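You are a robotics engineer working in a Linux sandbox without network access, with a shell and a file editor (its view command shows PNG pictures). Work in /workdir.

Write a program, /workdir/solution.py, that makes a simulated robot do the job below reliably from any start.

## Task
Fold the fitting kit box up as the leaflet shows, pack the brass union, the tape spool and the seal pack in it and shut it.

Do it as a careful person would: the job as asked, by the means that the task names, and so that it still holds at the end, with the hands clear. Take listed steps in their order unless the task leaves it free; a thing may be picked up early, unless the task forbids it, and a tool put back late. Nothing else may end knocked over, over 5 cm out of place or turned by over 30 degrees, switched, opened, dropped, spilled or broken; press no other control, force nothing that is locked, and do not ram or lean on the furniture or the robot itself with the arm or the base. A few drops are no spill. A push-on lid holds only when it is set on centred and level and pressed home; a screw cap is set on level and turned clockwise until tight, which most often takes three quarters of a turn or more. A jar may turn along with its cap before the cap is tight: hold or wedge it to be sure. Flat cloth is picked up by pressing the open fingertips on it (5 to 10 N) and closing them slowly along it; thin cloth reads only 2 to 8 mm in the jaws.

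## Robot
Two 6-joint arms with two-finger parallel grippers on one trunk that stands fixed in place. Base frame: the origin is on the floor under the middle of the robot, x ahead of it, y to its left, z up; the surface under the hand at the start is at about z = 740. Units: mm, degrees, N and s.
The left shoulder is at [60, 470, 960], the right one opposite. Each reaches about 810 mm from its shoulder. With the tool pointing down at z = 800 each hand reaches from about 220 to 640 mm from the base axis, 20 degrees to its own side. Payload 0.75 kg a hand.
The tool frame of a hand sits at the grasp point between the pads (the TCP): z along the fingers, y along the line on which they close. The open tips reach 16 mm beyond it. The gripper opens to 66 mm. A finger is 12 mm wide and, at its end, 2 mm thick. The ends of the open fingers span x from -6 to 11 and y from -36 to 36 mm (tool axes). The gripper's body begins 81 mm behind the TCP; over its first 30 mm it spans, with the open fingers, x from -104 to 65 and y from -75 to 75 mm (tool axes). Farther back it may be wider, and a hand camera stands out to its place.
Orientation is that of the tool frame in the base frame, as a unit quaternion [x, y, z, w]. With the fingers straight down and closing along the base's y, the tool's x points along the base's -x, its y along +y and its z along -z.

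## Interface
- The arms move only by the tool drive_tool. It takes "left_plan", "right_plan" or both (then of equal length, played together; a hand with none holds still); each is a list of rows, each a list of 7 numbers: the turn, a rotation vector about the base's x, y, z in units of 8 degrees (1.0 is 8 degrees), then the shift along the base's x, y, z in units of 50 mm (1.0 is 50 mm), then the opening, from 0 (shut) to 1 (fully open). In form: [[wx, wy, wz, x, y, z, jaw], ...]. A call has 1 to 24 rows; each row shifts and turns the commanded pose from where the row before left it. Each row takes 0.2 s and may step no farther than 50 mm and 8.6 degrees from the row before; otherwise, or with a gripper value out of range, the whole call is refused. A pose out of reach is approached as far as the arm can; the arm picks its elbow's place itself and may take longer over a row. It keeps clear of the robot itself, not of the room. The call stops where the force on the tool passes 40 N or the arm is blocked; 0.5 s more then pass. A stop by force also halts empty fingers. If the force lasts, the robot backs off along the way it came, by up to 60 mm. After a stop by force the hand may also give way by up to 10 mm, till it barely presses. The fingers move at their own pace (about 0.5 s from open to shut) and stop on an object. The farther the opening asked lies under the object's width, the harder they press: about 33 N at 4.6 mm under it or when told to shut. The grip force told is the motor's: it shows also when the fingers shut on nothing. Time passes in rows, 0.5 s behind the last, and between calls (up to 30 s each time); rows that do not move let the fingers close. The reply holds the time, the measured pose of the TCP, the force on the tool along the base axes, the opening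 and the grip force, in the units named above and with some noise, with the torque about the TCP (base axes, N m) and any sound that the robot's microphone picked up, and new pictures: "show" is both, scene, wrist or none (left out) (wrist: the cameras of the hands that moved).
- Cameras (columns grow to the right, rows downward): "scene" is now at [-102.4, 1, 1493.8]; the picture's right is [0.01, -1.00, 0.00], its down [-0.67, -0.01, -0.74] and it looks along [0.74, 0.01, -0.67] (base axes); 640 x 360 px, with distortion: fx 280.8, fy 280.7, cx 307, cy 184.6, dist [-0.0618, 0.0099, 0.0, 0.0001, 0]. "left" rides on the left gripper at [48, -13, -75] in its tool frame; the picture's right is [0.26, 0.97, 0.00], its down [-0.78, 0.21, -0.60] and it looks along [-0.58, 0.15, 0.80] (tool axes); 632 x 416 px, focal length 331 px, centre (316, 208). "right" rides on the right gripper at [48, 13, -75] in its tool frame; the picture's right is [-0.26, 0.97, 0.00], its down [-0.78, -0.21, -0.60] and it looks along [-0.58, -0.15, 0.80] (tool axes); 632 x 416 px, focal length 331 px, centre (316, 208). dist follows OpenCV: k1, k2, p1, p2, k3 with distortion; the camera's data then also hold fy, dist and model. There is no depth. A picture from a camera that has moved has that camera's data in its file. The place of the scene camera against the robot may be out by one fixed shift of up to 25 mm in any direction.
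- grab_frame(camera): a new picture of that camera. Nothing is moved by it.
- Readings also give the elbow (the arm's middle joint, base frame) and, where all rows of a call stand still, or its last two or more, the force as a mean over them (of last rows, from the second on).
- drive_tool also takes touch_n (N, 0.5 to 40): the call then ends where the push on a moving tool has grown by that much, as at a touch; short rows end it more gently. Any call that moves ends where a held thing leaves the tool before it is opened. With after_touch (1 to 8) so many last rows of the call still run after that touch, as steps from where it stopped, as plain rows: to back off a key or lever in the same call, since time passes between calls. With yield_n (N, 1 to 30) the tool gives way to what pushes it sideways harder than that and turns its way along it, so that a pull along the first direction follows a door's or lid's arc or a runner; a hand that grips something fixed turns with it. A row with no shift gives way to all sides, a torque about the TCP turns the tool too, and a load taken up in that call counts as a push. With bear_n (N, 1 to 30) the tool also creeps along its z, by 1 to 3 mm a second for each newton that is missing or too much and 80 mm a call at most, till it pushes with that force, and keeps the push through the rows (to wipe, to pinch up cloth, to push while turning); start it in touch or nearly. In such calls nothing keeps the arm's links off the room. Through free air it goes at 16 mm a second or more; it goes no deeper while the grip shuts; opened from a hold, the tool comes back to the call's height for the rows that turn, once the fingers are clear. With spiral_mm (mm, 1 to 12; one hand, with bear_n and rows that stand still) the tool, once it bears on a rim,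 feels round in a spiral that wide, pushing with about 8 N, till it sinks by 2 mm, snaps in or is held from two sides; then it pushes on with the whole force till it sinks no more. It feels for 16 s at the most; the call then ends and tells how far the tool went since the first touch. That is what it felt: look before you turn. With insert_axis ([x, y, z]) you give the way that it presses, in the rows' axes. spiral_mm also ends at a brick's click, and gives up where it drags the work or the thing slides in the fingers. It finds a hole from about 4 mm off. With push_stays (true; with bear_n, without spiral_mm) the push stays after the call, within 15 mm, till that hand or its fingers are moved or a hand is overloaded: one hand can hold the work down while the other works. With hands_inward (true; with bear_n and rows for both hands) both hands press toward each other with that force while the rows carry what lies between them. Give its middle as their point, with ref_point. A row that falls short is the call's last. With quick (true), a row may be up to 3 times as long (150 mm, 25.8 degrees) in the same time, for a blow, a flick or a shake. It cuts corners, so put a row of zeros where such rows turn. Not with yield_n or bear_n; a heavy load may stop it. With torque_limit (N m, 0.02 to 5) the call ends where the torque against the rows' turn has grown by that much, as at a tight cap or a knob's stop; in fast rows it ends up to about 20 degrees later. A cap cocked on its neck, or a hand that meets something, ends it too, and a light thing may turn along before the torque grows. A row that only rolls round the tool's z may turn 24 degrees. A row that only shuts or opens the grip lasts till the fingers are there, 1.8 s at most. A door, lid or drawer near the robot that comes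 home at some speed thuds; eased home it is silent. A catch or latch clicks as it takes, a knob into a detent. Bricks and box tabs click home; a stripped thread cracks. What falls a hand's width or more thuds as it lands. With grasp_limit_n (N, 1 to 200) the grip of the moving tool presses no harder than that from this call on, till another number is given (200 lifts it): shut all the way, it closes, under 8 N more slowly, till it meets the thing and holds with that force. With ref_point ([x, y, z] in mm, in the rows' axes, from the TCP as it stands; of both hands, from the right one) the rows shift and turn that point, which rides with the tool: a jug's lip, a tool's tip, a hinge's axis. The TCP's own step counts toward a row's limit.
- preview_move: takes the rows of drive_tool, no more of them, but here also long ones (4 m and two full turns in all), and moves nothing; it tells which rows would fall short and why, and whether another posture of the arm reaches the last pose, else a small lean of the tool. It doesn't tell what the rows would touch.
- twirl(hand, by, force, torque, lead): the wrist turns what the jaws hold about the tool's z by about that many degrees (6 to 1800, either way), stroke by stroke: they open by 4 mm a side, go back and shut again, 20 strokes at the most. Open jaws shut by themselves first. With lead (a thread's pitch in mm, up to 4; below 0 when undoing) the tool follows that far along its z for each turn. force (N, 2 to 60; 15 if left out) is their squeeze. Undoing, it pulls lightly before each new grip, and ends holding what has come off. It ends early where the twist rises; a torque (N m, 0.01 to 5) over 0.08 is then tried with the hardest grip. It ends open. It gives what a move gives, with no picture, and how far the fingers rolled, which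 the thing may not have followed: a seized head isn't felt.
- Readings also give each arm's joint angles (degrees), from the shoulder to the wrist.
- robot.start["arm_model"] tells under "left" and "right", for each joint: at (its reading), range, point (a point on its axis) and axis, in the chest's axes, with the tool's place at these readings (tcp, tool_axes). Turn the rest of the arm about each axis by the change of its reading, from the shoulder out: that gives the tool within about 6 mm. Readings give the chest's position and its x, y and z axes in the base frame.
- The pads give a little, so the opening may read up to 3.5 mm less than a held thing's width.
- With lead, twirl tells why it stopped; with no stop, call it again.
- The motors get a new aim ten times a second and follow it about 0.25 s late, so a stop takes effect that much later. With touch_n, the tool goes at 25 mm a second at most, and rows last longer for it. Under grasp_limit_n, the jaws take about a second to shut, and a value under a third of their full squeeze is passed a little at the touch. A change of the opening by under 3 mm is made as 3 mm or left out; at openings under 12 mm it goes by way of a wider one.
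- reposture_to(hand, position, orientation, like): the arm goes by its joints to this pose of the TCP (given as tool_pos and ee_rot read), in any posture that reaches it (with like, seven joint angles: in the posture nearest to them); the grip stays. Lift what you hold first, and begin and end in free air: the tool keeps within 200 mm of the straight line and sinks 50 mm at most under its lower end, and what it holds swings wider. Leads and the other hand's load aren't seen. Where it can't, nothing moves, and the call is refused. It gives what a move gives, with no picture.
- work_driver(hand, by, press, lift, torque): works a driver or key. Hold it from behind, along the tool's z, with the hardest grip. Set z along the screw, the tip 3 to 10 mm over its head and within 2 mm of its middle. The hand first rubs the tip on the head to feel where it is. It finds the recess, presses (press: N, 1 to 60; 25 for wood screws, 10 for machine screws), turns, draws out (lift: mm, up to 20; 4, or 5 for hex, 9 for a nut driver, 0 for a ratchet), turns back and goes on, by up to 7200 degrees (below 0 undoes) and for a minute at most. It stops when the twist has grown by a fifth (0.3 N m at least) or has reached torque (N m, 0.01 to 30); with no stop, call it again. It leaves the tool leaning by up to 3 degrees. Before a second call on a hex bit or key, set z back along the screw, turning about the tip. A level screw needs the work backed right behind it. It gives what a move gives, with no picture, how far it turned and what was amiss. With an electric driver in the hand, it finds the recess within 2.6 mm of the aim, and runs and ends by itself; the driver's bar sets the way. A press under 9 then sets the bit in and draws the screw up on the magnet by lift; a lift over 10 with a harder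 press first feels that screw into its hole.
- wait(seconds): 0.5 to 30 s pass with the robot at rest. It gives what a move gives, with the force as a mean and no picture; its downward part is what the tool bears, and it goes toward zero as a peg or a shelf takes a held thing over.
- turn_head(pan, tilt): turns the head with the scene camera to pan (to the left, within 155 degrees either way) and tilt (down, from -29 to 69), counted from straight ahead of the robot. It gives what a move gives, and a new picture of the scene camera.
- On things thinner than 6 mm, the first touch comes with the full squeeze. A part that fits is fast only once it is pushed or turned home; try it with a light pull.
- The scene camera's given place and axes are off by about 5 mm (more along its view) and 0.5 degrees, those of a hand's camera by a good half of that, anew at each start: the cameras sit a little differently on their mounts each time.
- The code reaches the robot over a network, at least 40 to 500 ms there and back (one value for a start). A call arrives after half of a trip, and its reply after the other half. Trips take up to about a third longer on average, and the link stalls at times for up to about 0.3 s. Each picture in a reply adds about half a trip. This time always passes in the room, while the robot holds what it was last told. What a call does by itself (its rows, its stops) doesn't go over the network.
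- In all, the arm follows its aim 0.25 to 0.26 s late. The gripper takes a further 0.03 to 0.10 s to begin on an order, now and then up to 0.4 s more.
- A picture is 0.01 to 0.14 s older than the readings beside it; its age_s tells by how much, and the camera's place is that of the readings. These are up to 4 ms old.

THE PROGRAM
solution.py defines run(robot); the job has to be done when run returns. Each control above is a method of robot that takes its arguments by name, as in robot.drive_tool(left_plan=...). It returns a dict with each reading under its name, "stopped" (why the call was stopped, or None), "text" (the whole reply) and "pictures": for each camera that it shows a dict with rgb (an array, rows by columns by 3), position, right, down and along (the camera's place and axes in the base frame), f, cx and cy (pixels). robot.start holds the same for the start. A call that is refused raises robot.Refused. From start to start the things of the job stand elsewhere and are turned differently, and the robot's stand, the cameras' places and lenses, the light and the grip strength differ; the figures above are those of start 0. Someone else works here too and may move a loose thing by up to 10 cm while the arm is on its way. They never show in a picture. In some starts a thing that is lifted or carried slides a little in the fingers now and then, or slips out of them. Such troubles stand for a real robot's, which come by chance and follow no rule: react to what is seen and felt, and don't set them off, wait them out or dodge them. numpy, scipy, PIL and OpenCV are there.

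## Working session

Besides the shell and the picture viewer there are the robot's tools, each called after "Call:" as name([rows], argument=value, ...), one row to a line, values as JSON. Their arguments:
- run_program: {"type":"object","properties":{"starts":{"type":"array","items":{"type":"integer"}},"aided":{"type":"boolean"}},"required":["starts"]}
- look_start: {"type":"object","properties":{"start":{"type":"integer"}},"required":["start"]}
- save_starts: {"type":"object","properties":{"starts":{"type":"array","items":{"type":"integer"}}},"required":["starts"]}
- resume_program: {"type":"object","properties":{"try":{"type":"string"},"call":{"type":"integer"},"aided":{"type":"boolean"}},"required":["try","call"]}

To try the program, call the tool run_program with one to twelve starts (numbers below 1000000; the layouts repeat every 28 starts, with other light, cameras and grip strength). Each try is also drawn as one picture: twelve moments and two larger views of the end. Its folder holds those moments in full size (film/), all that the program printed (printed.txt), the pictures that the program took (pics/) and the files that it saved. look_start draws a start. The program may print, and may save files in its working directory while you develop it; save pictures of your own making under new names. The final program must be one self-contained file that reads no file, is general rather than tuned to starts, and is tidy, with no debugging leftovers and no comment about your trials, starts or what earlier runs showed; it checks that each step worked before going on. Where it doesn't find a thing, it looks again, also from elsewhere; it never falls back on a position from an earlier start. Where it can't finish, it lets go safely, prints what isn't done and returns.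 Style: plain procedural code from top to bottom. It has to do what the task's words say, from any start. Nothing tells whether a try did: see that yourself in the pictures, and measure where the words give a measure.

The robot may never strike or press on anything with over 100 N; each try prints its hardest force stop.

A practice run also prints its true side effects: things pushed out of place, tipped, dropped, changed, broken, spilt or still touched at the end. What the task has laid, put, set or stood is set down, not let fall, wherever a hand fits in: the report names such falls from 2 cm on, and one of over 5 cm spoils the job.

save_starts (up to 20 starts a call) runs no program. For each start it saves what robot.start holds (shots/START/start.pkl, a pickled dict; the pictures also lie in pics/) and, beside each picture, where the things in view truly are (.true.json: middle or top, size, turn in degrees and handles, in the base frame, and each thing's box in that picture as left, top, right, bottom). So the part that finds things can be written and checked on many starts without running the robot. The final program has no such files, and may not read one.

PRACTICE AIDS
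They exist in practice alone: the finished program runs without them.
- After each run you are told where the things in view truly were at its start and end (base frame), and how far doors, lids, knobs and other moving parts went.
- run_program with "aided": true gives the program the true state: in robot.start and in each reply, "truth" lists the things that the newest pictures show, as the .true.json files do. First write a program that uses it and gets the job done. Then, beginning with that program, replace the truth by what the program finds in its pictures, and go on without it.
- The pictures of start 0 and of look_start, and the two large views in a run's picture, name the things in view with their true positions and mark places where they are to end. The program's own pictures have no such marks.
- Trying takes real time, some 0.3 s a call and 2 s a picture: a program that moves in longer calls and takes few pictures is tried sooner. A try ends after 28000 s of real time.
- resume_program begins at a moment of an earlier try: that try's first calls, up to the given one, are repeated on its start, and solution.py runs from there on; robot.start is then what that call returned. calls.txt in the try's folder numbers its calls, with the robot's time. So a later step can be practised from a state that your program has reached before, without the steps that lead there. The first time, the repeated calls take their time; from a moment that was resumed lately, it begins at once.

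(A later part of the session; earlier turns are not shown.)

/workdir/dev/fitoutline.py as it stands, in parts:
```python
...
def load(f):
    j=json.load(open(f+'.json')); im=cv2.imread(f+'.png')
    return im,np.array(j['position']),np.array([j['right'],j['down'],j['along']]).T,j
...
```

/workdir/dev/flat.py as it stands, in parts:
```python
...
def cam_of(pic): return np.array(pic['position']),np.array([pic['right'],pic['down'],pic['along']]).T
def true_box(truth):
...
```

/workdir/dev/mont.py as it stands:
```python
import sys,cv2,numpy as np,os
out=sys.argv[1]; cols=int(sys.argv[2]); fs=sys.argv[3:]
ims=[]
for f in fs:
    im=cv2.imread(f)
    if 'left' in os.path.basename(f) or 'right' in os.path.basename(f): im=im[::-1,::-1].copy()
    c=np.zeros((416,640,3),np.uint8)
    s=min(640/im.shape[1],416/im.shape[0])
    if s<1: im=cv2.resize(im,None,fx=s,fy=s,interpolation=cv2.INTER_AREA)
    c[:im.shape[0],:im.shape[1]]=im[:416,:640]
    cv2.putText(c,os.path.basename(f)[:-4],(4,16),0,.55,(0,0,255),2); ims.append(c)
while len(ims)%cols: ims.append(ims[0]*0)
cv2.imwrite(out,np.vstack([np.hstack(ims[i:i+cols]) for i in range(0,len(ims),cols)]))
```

View /workdir/runs/052_start13/film.png

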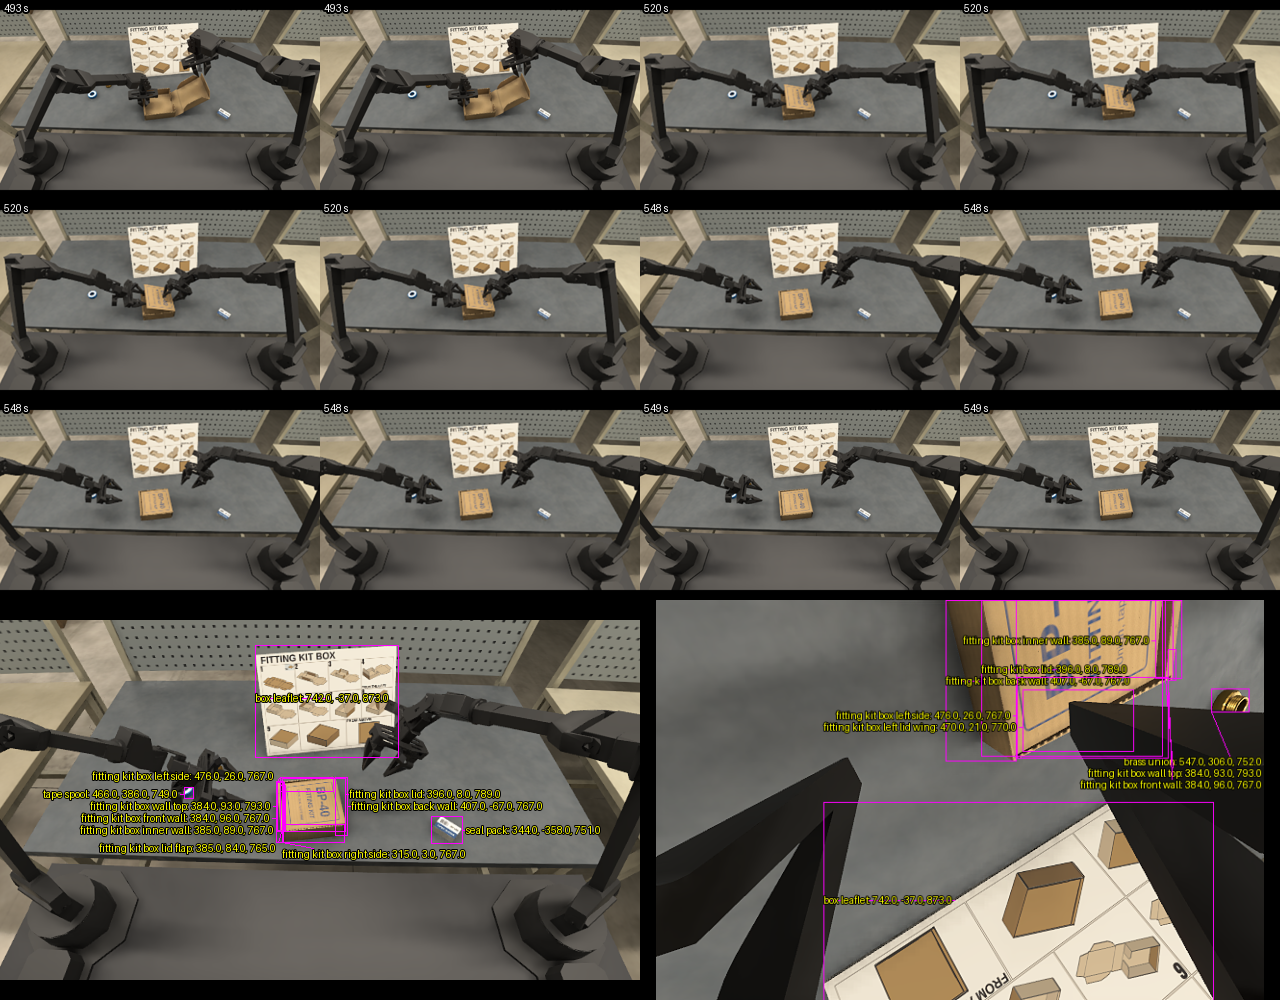

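```bash
cd /workdir && ls tmp dev runs/005_start13 runs/005_start13/pics | head -120; python3 - <<'P'
import json,numpy as np
for s in range(28):
    T={x['name']:x for x in json.load(open(f'shots/{s}/pics/000_scene.true.json'))['things']}
    o=f'{s:2d}'
    for n in ('fitting kit box','brass union','tape spool','seal pack'):
        if n in T:
            c=T[n]['centre']; d=np.hypot(c[0]-60,abs(c[1])-470)
            o+=f" | {c[0]:4.0f} {c[1]:5.0f} {T[n]['yaw']:5.0f} d{d:4.0f}"
        else: o+=' | ----'
    print(o, [n for n in T if not n.startswith('fitting') and n not in ('brass union','tape spool','seal pack')])
P
```

```text
dev:
dry.py
e10.py
e11.py
e12.py
e6.py
e7.py
e8.py
e9.py
exp.py
fitoutline.py
flat.py
geo.py
kin.py
mk.sh
mont.py
mot.py
old
rect.py
steps.py

runs/005_start13:
calls.txt
film
film.png
log.pkl
pics
printed.txt
solution.py

runs/005_start13/pics:
000_left.json
000_left.png
000_right.json
000_right.png
000_scene.json
000_scene.png
003_scene.json
003_scene.png
004_left.json
004_left.png
005_left.json
005_left.png
007_left.json
007_left.png
008_left.json
008_left.png
009_left.json
009_left.png
011_left.json
011_left.png
012_left.json
012_left.png
013_left.json
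013_left.png
014_left.json
014_left.png
016_left.json
016_left.png
017_left.json
017_left.png
018_left.json
018_left.png
020_left.json
020_left.png
021_left.json
021_left.png
022_left.json
022_left.png
024_left.json
024_left.png
025_left.json
025_left.png
026_left.json
026_left.png
028_left.json
028_left.png
029_left.json
029_left.png
031_left.json
031_left.png
032_left.json
032_left.png
033_left.json
033_left.png
035_left.json
035_left.png
036_left.json
036_left.png
037_left.json
037_left.png
039_left.json
039_left.png
040_left.json
040_left.png
041_left.json
041_left.png
043_left.json
043_left.png
044_left.json
044_left.png
045_left.json
045_left.png
047_left.json
047_left.png
049_right.json
049_right.png
051_right.json
051_right.png
052_right.json
052_right.png
053_right.json
053_right.png
055_right.json
055_right.png
056_right.json
056_right.png
057_right.json
057_right.png
059_right.json
 0 |  427   121  -162 d 506 |  558   373   -15 d 507 |  355   453   117 d 295 |  548  -279   -93 d 524 []
 1 |  390   172  -168 d 445 |  458   434    34 d 400 |  288   491    81 d 229 |  378  -278    87 d 371 []
 2 |  462   145   177 d 517 |  397   356   130 d 356 |  334   432    -8 d 277 |  406  -334    31 d 372 []
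 3 |  397    87   158 d 510 |  585   289  -131 d 555 |  526   367   108 d 477 |  453  -349   -64 d 411 []
 4 |  398    68  -176 d 525 |  304   326  -125 d 283 |  521   303  -133 d 490 |  315  -339   154 d 287 []
 5 |  487    70   150 d 585 |  534   309    15 d 501 |  367   380   166 d 320 |  542  -339    37 d 499 []
 6 |  352    32   -25 d 526 |  537   477  -135 d 477 |  256   415    82 d 204 |  468  -232   146 d 472 []
 7 |  367   135  -174 d 454 |  359   409    -1 d 305 |  556   307  -176 d 522 |  288  -223   -32 d 336 []
 8 |  484   187  -172 d 510 |  583   369   -75 d 533 |  448   462    77 d 388 |  502  -245   122 d 496 []
 9 |  426    31  -162 d 572 |  550   282   -83 d 525 |  458   366   126 d 411 |  653  -314    31 d 613 []
10 |  474   144   179 d 527 |  611   360     4 d 562 |  436   420   -39 d 379 |  439  -268   -70 d 429 []
11 |  400   -36   -26 d 551 |  524   330    76 d 485 |  330   307  -154 d 315 |  425  -298    44 d 403 []
12 |  436    48  -167 d 565 |  517   301    56 d 487 |  355   296  -123 d 342 |  507  -359    49 d 461 []
13 |  434    18  -168 d 587 |  547   306   -64 d 514 |  466   386    74 d 415 |  347  -353    55 d 310 []
14 |  450    -3   157 d 608 |  643   214  -119 d 637 |  505   273  -129 d 487 |  468  -439  -145 d 409 []
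15 |  401    95   160 d 507 |  613   299   163 d 579 |  445   389   -78 d 393 |  396  -283   156 d 385 []
16 |  375   116   159 d 474 |  532   298   163 d 502 |  363   408   139 d 309 |  397  -334    42 d 363 []
17 |  456    99   162 d 543 |  516   366   125 d 468 |  434   344    10 d 395 |  463  -337   -33 d 424 []
18 |  443    64  -170 d 558 |  438   319  -173 d 407 |  319   321  -153 d 299 |  566  -357   109 d 518 []
19 |  449    83   140 d 549 |  592   338    87 d 548 |  417   389    86 d 366 |  442  -318    -7 d 411 []
20 |  478    57  -178 d 588 |  471   266  -139 d 459 |  542   311     1 d 508 |  643  -386  -108 d 589 []
21 |  444    56   157 d 565 |  635   219   -76 d 627 |  350   292   131 d 340 |  510  -378    88 d 459 []
22 |  421    74   168 d 536 |  582   278    -5 d 556 |  474   316   -50 d 442 |  325  -431   -75 d 268 []
23 |  440    42  -156 d 572 |  359   323  -166 d 333 |  517   305   -76 d 486 |  341  -443    48 d 282 []
24 |  395    72  -175 d 520 |  505   430   146 d 447 |  321   335   -91 d 294 |  501  -303   -62 d 472 []
25 |  485    13   168 d 624 |  369   277   -63 d 364 |  674   222  -153 d 662 |  389  -405    72 d 335 []
26 |  436   149  -177 d 494 |  541   429   -99 d 483 |  402   417    62 d 346 |  376  -369   155 d 332 []
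27 |  436   106  -165 d 523 |  448   377   -83 d 399 |  586   318     7 d 548 |  526  -326   179 d 488 []
```

```bash
cd /workdir && ls -la tmp/*.py | awk '{print $5,$9}'; cat tmp/cal*.py | head -120; cat runs/005_start13/pics/004_left.json; cat shots/13/pics/000_scene.json; python3 dev/mont.py tmp/m.png 3 runs/005_start13/pics/{003_scene,004_left,012_left,024_left,051_right,057_right}.png
```

```text
909 tmp/kp.py
608 tmp/kp2.py
1229 tmp/lay.py
477 tmp/lg.py
1446 tmp/plat.py
429 tmp/q.py
478 tmp/q1.py
1517 tmp/t.py
1117 tmp/t2.py
1121 tmp/t3.py
{"position": [318.3, 163.3, 930.8], "right": [0.8222, 0.5688, -0.0199], "down": [0.3697, -0.5072, 0.7785], "along": [0.4327, -0.6475, -0.6273], "f": 331.4, "cx": 316.0, "cy": 208.0, "age_s": 0.043}{"position": [-117.5, 2.6, 1473.4], "right": [0.028, -0.9996, 0.0], "down": [-0.8113, -0.0227, -0.5842], "along": [0.584, 0.0163, -0.8116], "f": 318.9, "cx": 307.0, "cy": 184.6, "fy": 318.8, "dist": [-0.0618, 0.0099, 0.0, 0.0001, 0], "model": "radial", "age_s": 0.024}cat: 'tmp/cal*.py': No such file or directory
```

View /workdir/tmp/m.png

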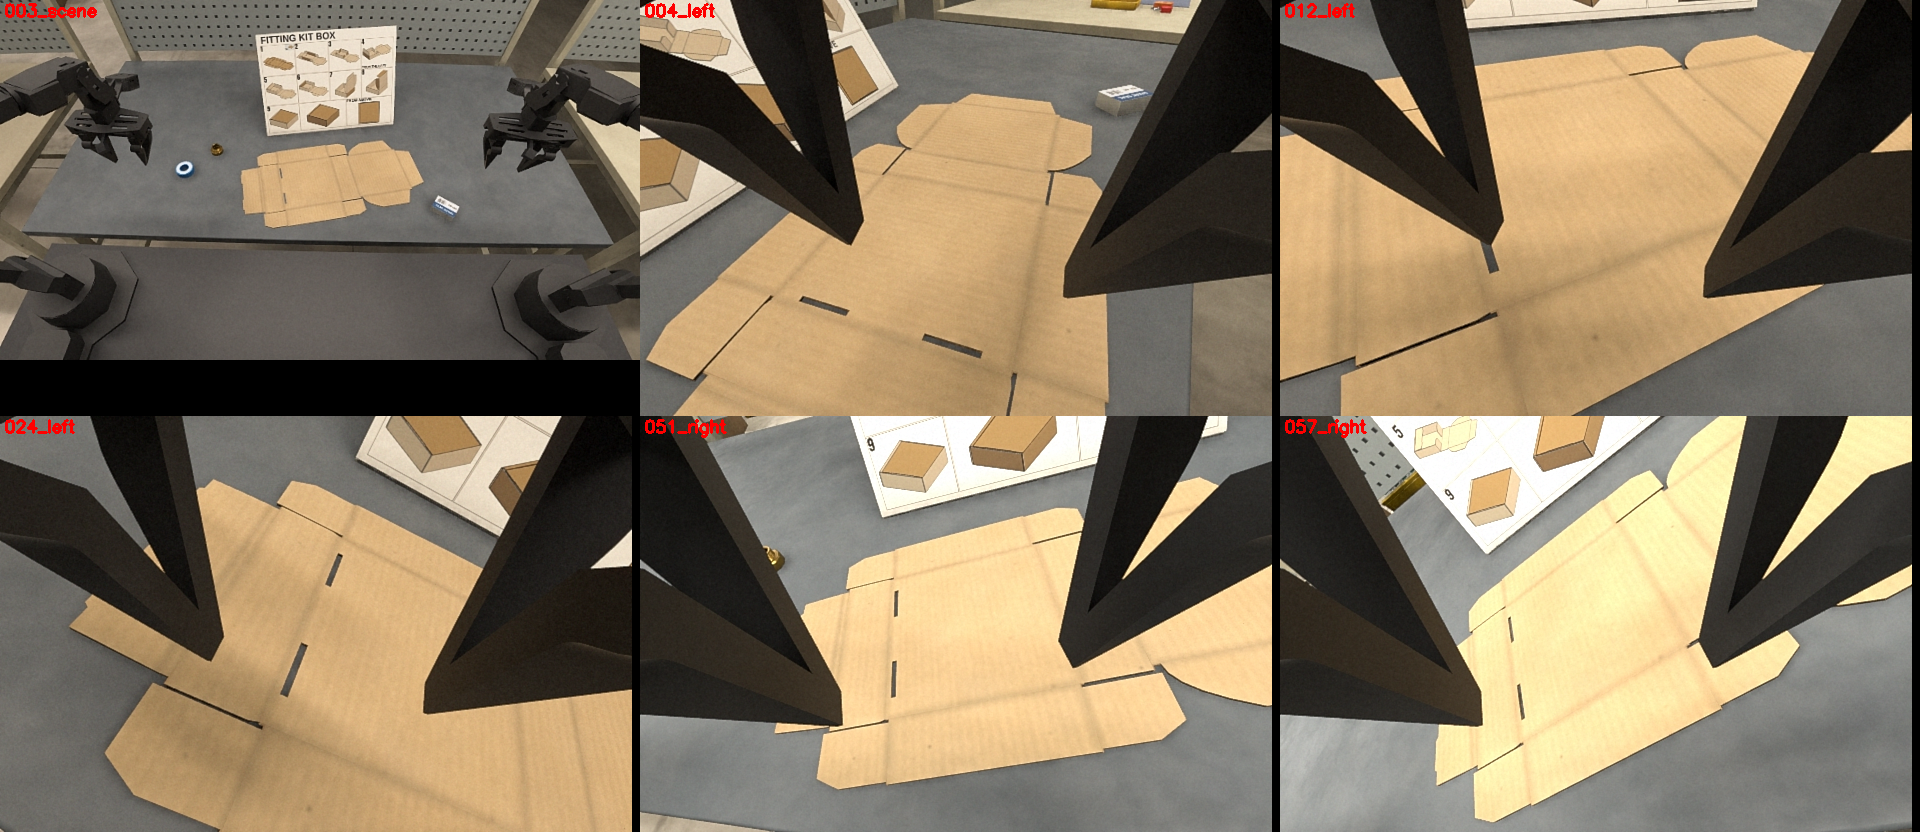

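```bash
cd /workdir && cat > tmp/col.py <<'P'
import pickle,json,sys,numpy as np,cv2
sys.path.insert(0,'dev')
from kin import *
exec(open('dev/flat.py').read())
def proj(p,P):
    t,R=cam_of(p); c=(P-t)@R; u=c[:,:2]/c[:,2:]; r=(u*u).sum(1)[:,None]; k=p.get('dist',[0]*5)
    return u*(1+k[0]*r+k[1]*r*r)*p['f']+[p['cx'],p['cy']]
for s in range(28):
    st=pickle.load(open(f'shots/{s}/start.pkl','rb')); T=json.load(open(f'shots/{s}/pics/000_scene.true.json'))['things']
    p=st['pictures']['scene']; t,R=true_box(T); im=p['rgb'].astype(float)
    g=np.array([(x,y,0) for x in range(-60,61,10) for y in range(-100,260,10)])@R.T+t
    u=proj(p,g).astype(int); c=im[u[:,1],u[:,0]]; c=np.median(c[c[:,0]>np.median(c[:,0])],0)
    g=np.array([(x,y,740) for x in range(350,700,10) for y in list(range(-600,-400,10))+list(range(400,600,10))]); u=proj(p,g).astype(int).clip(0,[639,359]); tb=im[u[:,1],u[:,0]]
    z=[x['centre'][2] for x in T if x['name']=='fitting kit box']
    print(s,z,c,np.median(tb,0),np.percentile(tb.mean(1),[3,97]).round(),p['f'],p['rgb'].shape,p.get('dist'),st['head pan, tilt'],st['pictures']['left']['f'],st['pictures']['left'].get('dist'),st['chest position'])
print(st.keys(), p.keys())
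P
python3 tmp/col.py; python3 dev/mont.py tmp/m.png 3 shots/{1,5,6,9,14,19,22,25,27}/pics/000_scene.png
```

```text
0 [741.0] [252. 234. 195.] [141. 150. 163.] [ 18. 164.] 280.8 (360, 640, 3) [-0.0618  0.0099  0.      0.0001  0.    ] [0.5, 42.3] 331.4 None [0.1, -0.0, 960.0]
1 [741.0] [232. 207. 160.] [118. 127. 133.] [ 19. 147.] 263.7 (360, 640, 3) [-0.0618  0.0099  0.      0.0001  0.    ] [3.0, 64.7] 331.4 None [-0.0, -0.2, 960.1]
2 [741.0] [236. 206. 160.] [125. 130. 137.] [ 21. 142.] 335.0 (360, 640, 3) [-0.0618  0.0099  0.      0.0001  0.    ] [-7.8, 64.7] 331.4 None [-0.0, 0.2, 960.0]
3 [741.0] [242. 222. 177.] [134. 146. 156.] [133. 159.] 315.4 (360, 640, 3) [-0.0618  0.0099  0.      0.0001  0.    ] [-7.5, 44.0] 331.4 None [-0.0, 0.1, 960.0]
4 [741.0] [211. 178. 130.] [110. 111. 110.] [ 27. 120.] 252.2 (360, 640, 3) [-0.0618  0.0099  0.      0.0001  0.    ] [15.0, 61.0] 331.4 None [-0.0, -0.0, 959.9]
5 [741.0] [205. 179. 137.] [108. 116. 120.] [ 16. 122.] 303.0 (360, 640, 3) [-0.0618  0.0099  0.      0.0001  0.    ] [4.6, 45.6] 331.4 None [-0.1, -0.1, 960.1]
6 [741.0] [206. 174. 127.] [104. 106. 105.] [ 15. 117.] 270.0 (360, 640, 3) [-0.0618  0.0099  0.      0.0001  0.    ] [-5.1, 64.9] 331.4 None [0.0, 0.0, 960.0]
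7 [741.0] [255. 220. 167.] [142. 144. 147.] [ 19. 156.] 269.9 (360, 640, 3) [-0.0618  0.0099  0.      0.0001  0.    ] [17.2, 63.5] 331.4 None [-0.0, 0.1, 960.1]
8 [741.0] [221. 195. 156.] [116. 124. 135.] [ 14. 135.] 312.9 (360, 640, 3) [-0.0618  0.0099  0.      0.0001  0.    ] [-4.7, 42.3] 331.4 None [0.1, 0.0, 959.9]
9 [741.0] [nan nan nan] [160. 164. 163.] [150. 173.] 267.7 (360, 640, 3) [-0.0618  0.0099  0.      0.0001  0.    ] [-13.0, 51.5] 331.4 None [0.0, 0.0, 959.8]
10 [741.0] [nan nan nan] [166. 174. 176.] [ 26. 183.] 252.4 (360, 640, 3) [-0.0618  0.0099  0.      0.0001  0.    ] [-6.0, 38.5] 331.4 None [0.2, -0.0, 959.9]
11 [741.0] [247. 205. 147.] [135. 136. 132.] [126. 143.] 318.3 (360, 640, 3) [-0.0618  0.0099  0.      0.0001  0.    ] [12.0, 54.8] 331.4 None [-0.1, -0.1, 959.9]
12 [741.0] [243. 208. 159.] [138. 140. 144.] [127. 149.] 277.5 (360, 640, 3) [-0.0618  0.0099  0.      0.0001  0.    ] [-7.1, 57.4] 331.4 None [-0.1, -0.2, 960.0]
13 [741.0] [218. 179. 129.] [114. 112. 109.] [100. 120.] 318.9 (360, 640, 3) [-0.0618  0.0099  0.      0.0001  0.    ] [1.6, 54.3] 331.4 None [0.0, 0.1, 960.1]
14 [741.0] [255. 216. 156.] [145. 140. 135.] [128. 150.] 334.8 (360, 640, 3) [-0.0618  0.0099  0.      0.0001  0.    ] [-9.4, 59.0] 331.4 None [-0.0, 0.1, 960.1]
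15 [741.0] [231. 202. 154.] [128. 134. 139.] [ 20. 143.] 305.5 (360, 640, 3) [-0.0618  0.0099  0.      0.0001  0.    ] [-10.0, 56.6] 331.4 None [0.1, 0.0, 959.9]
16 [741.0] [220. 188. 139.] [130. 132. 131.] [ 22. 141.] 253.2 (360, 640, 3) [-0.0618  0.0099  0.      0.0001  0.    ] [16.9, 43.1] 331.4 None [-0.2, 0.0, 959.8]
17 [741.0] [253. 225. 179.] [143. 148. 156.] [135. 164.] 312.0 (360, 640, 3) [-0.0618  0.0099  0.      0.0001  0.    ] [5.1, 42.0] 331.4 None [0.1, -0.2, 959.9]
18 [741.0] [241. 202. 158.] [129. 131. 137.] [ 20. 140.] 306.5 (360, 640, 3) [-0.0618  0.0099  0.      0.0001  0.    ] [3.4, 43.6] 331.4 None [-0.1, -0.0, 959.9]
19 [741.0] [236. 189. 134.] [126. 122. 117.] [ 17. 133.] 272.2 (360, 640, 3) [-0.0618  0.0099  0.      0.0001  0.    ] [4.0, 55.0] 331.4 None [0.1, 0.0, 960.0]
20 [741.0] [221. 202. 162.] [117. 130. 141.] [118. 137.] 321.3 (360, 640, 3) [-0.0618  0.0099  0.      0.0001  0.    ] [-5.0, 46.7] 331.4 None [-0.1, -0.1, 960.0]
21 [741.0] [221. 188. 141.] [118. 121. 122.] [ 21. 133.] 290.7 (360, 640, 3) [-0.0618  0.0099  0.      0.0001  0.    ] [5.6, 41.2] 331.4 None [0.0, 0.0, 959.9]
22 [741.0] [251. 239. 196.] [145. 157. 169.] [ 64. 168.] 283.4 (360, 640, 3) [-0.0618  0.0099  0.      0.0001  0.    ] [-19.9, 67.6] 331.4 None [0.1, -0.1, 959.8]
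23 [741.0] [246. 219. 171.] [135. 140. 144.] [128. 152.] 253.3 (360, 640, 3) [-0.0618  0.0099  0.      0.0001  0.    ] [-15.7, 61.0] 331.4 None [0.3, 0.2, 960.0]
24 [741.0] [240. 213. 175.] [131. 136. 149.] [ 86. 148.] 276.7 (360, 640, 3) [-0.0618  0.0099  0.      0.0001  0.    ] [-4.0, 62.1] 331.4 None [0.0, 0.0, 960.1]
25 [741.0] [243. 220. 173.] [142. 143. 146.] [132. 153.] 257.5 (360, 640, 3) [-0.0618  0.0099  0.      0.0001  0.    ] [4.7, 43.5] 331.4 None [-0.0, -0.1, 960.2]
26 [741.0] [229. 195. 152.] [121. 125. 132.] [ 17. 138.] 272.5 (360, 640, 3) [-0.0618  0.0099  0.      0.0001  0.    ] [10.0, 56.2] 331.4 None [-0.0, -0.1, 959.9]
27 [741.0] [252. 226. 173.] [142. 147. 147.] [135. 154.] 257.4 (360, 640, 3) [-0.0618  0.0099  0.      0.0001  0.    ] [13.4, 60.9] 331.4 None [-0.1, 0.1, 960.2]
dict_keys(['stopped', 'text', 'time_s', 'left_tool_pos', 'left_ee_rot', 'left_wrist_force', 'left_wrist_torque', 'left_grip_width', 'left_grip_force', 'left_joint angles', 'left_elbow', 'right_tool_pos', 'right_ee_rot', 'right_wrist_force', 'right_wrist_torque', 'right_grip_width', 'right_grip_force', 'right_joint angles', 'right_elbow', 'chest position', 'chest axes', 'head pan, tilt', 'pictures', 'arm_model']) dict_keys(['position', 'right', 'down', 'along', 'f', 'cx', 'cy', 'fy', 'dist', 'model', 'age_s', 'rgb'])
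numpy/_core/fromnumeric.py:3860: RuntimeWarning: Mean of empty slice.
  return _methods._mean(a, axis=axis, dtype=dtype,
numpy/_core/_methods.py:136: RuntimeWarning: invalid value encountered in divide
  ret = um.true_divide(
```

View /workdir/tmp/m.png

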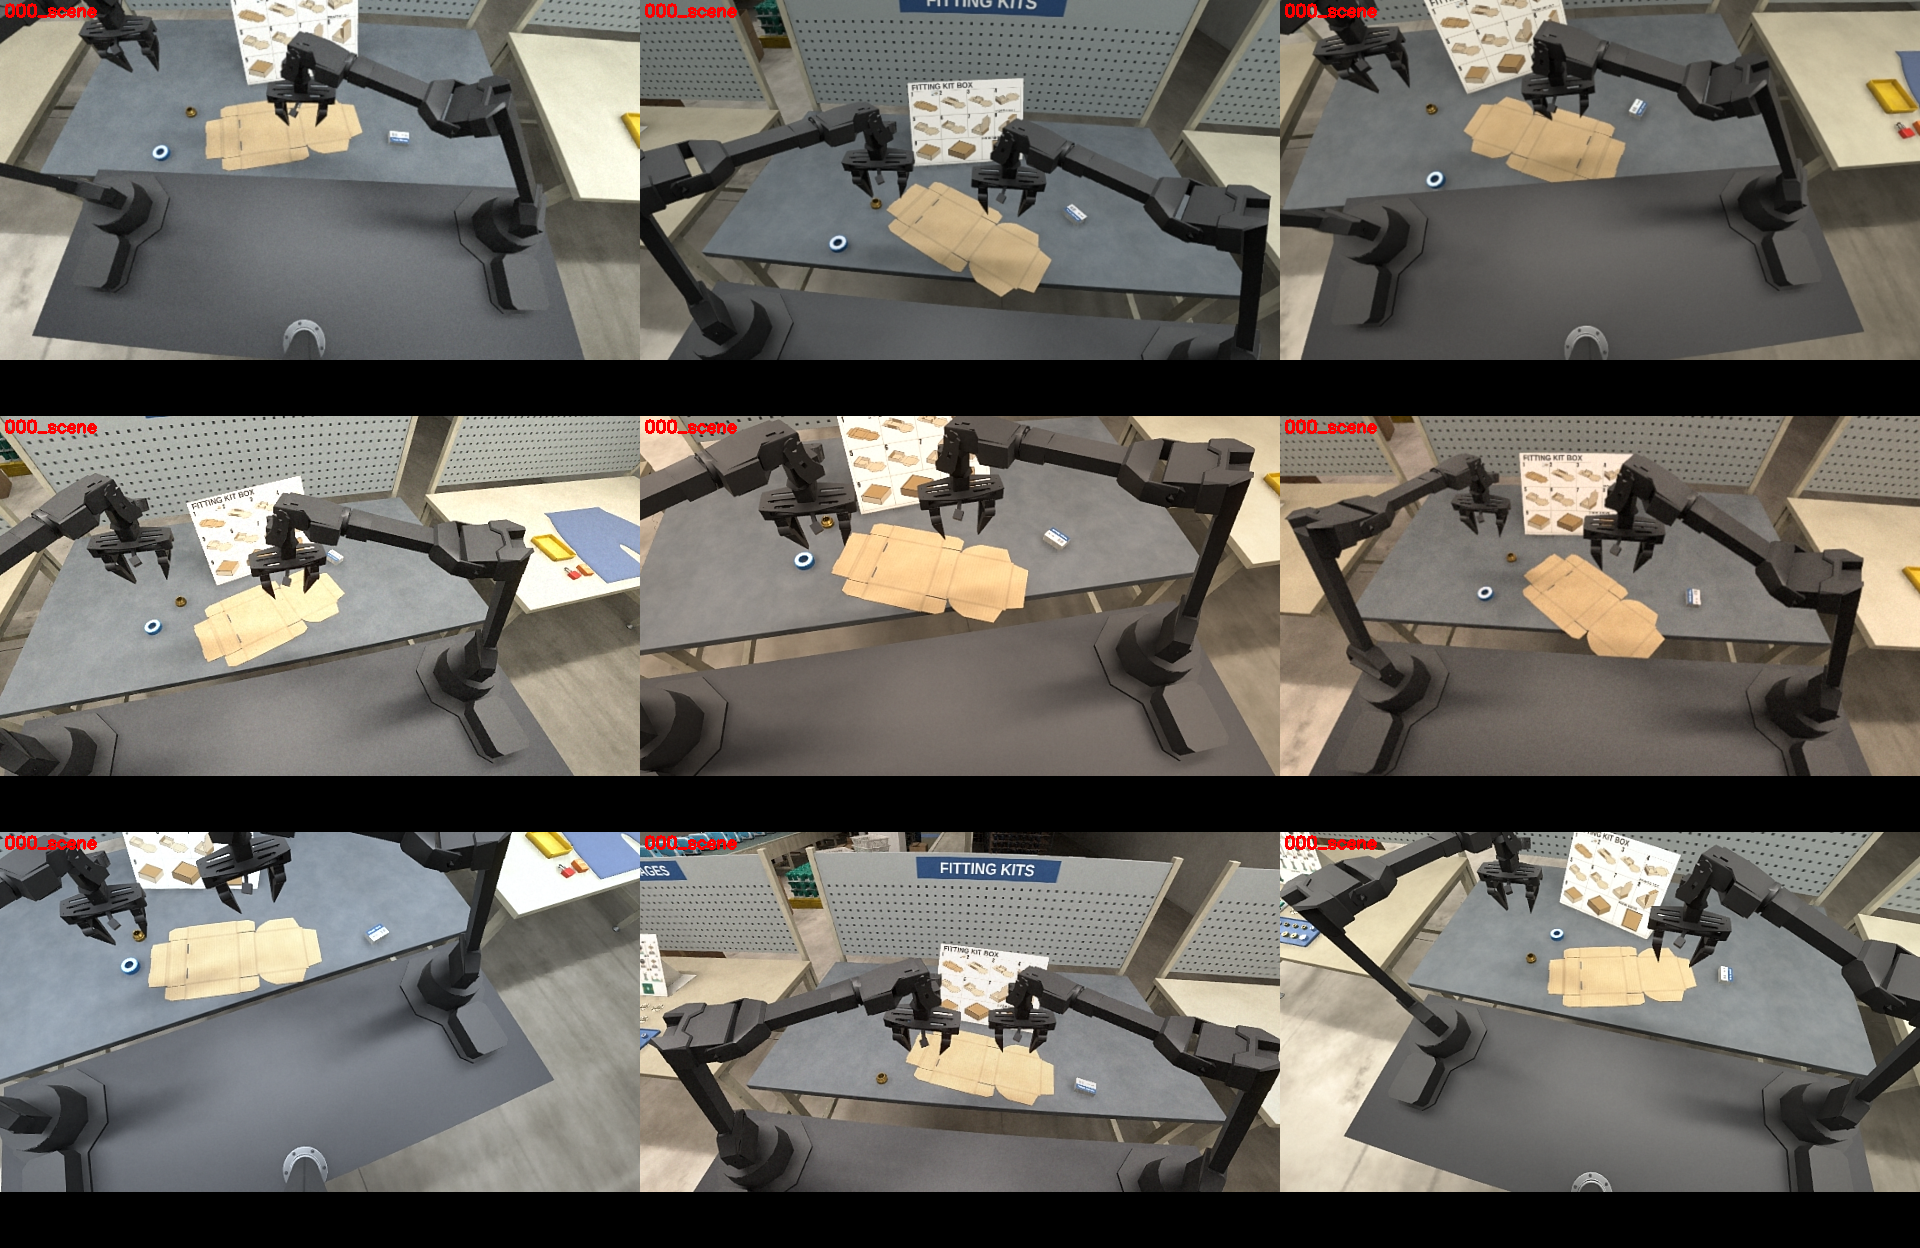

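```bash
cd /workdir && cat > tmp/rect.py <<'P'
import pickle,json,sys,numpy as np,cv2
sys.path.insert(0,'dev')
from kin import *
exec(open('dev/flat.py').read())
def proj(p,P):
    t,R=cam_of(p); c=(P-t)@R; u=c[...,:2]/c[...,2:]; r=(u*u).sum(-1)[...,None]; k=p.get('dist',[0]*5)
    return u*(1+k[0]*r+k[1]*r*r)*p['f']+[p['cx']-.5,p['cy']-.5]
ims=[]
for s in range(28):
    st=pickle.load(open(f'shots/{s}/start.pkl','rb')); p=st['pictures']['scene']
    x,y=np.meshgrid(np.arange(800,150,-3.),np.arange(560,-560,-3.),indexing='ij')
    u=proj(p,np.dstack([x,y,x*0+740])).astype('f4'); im=cv2.remap(p['rgb'],u[...,0],u[...,1],1)[...,::-1].copy()
    for v in (250,300,600,650,700): im[int((800-v)/3),::4]=(0,0,255)
    cv2.putText(im,str(s),(2,14),0,.5,(0,255,0),2); ims.append(im)
ims+=[ims[0]*0]*2
cv2.imwrite('tmp/m.png',np.vstack([np.hstack(ims[i:i+5]) for i in range(0,30,5)]))
P
python3 tmp/rect.py
```

```text
(no output)
```

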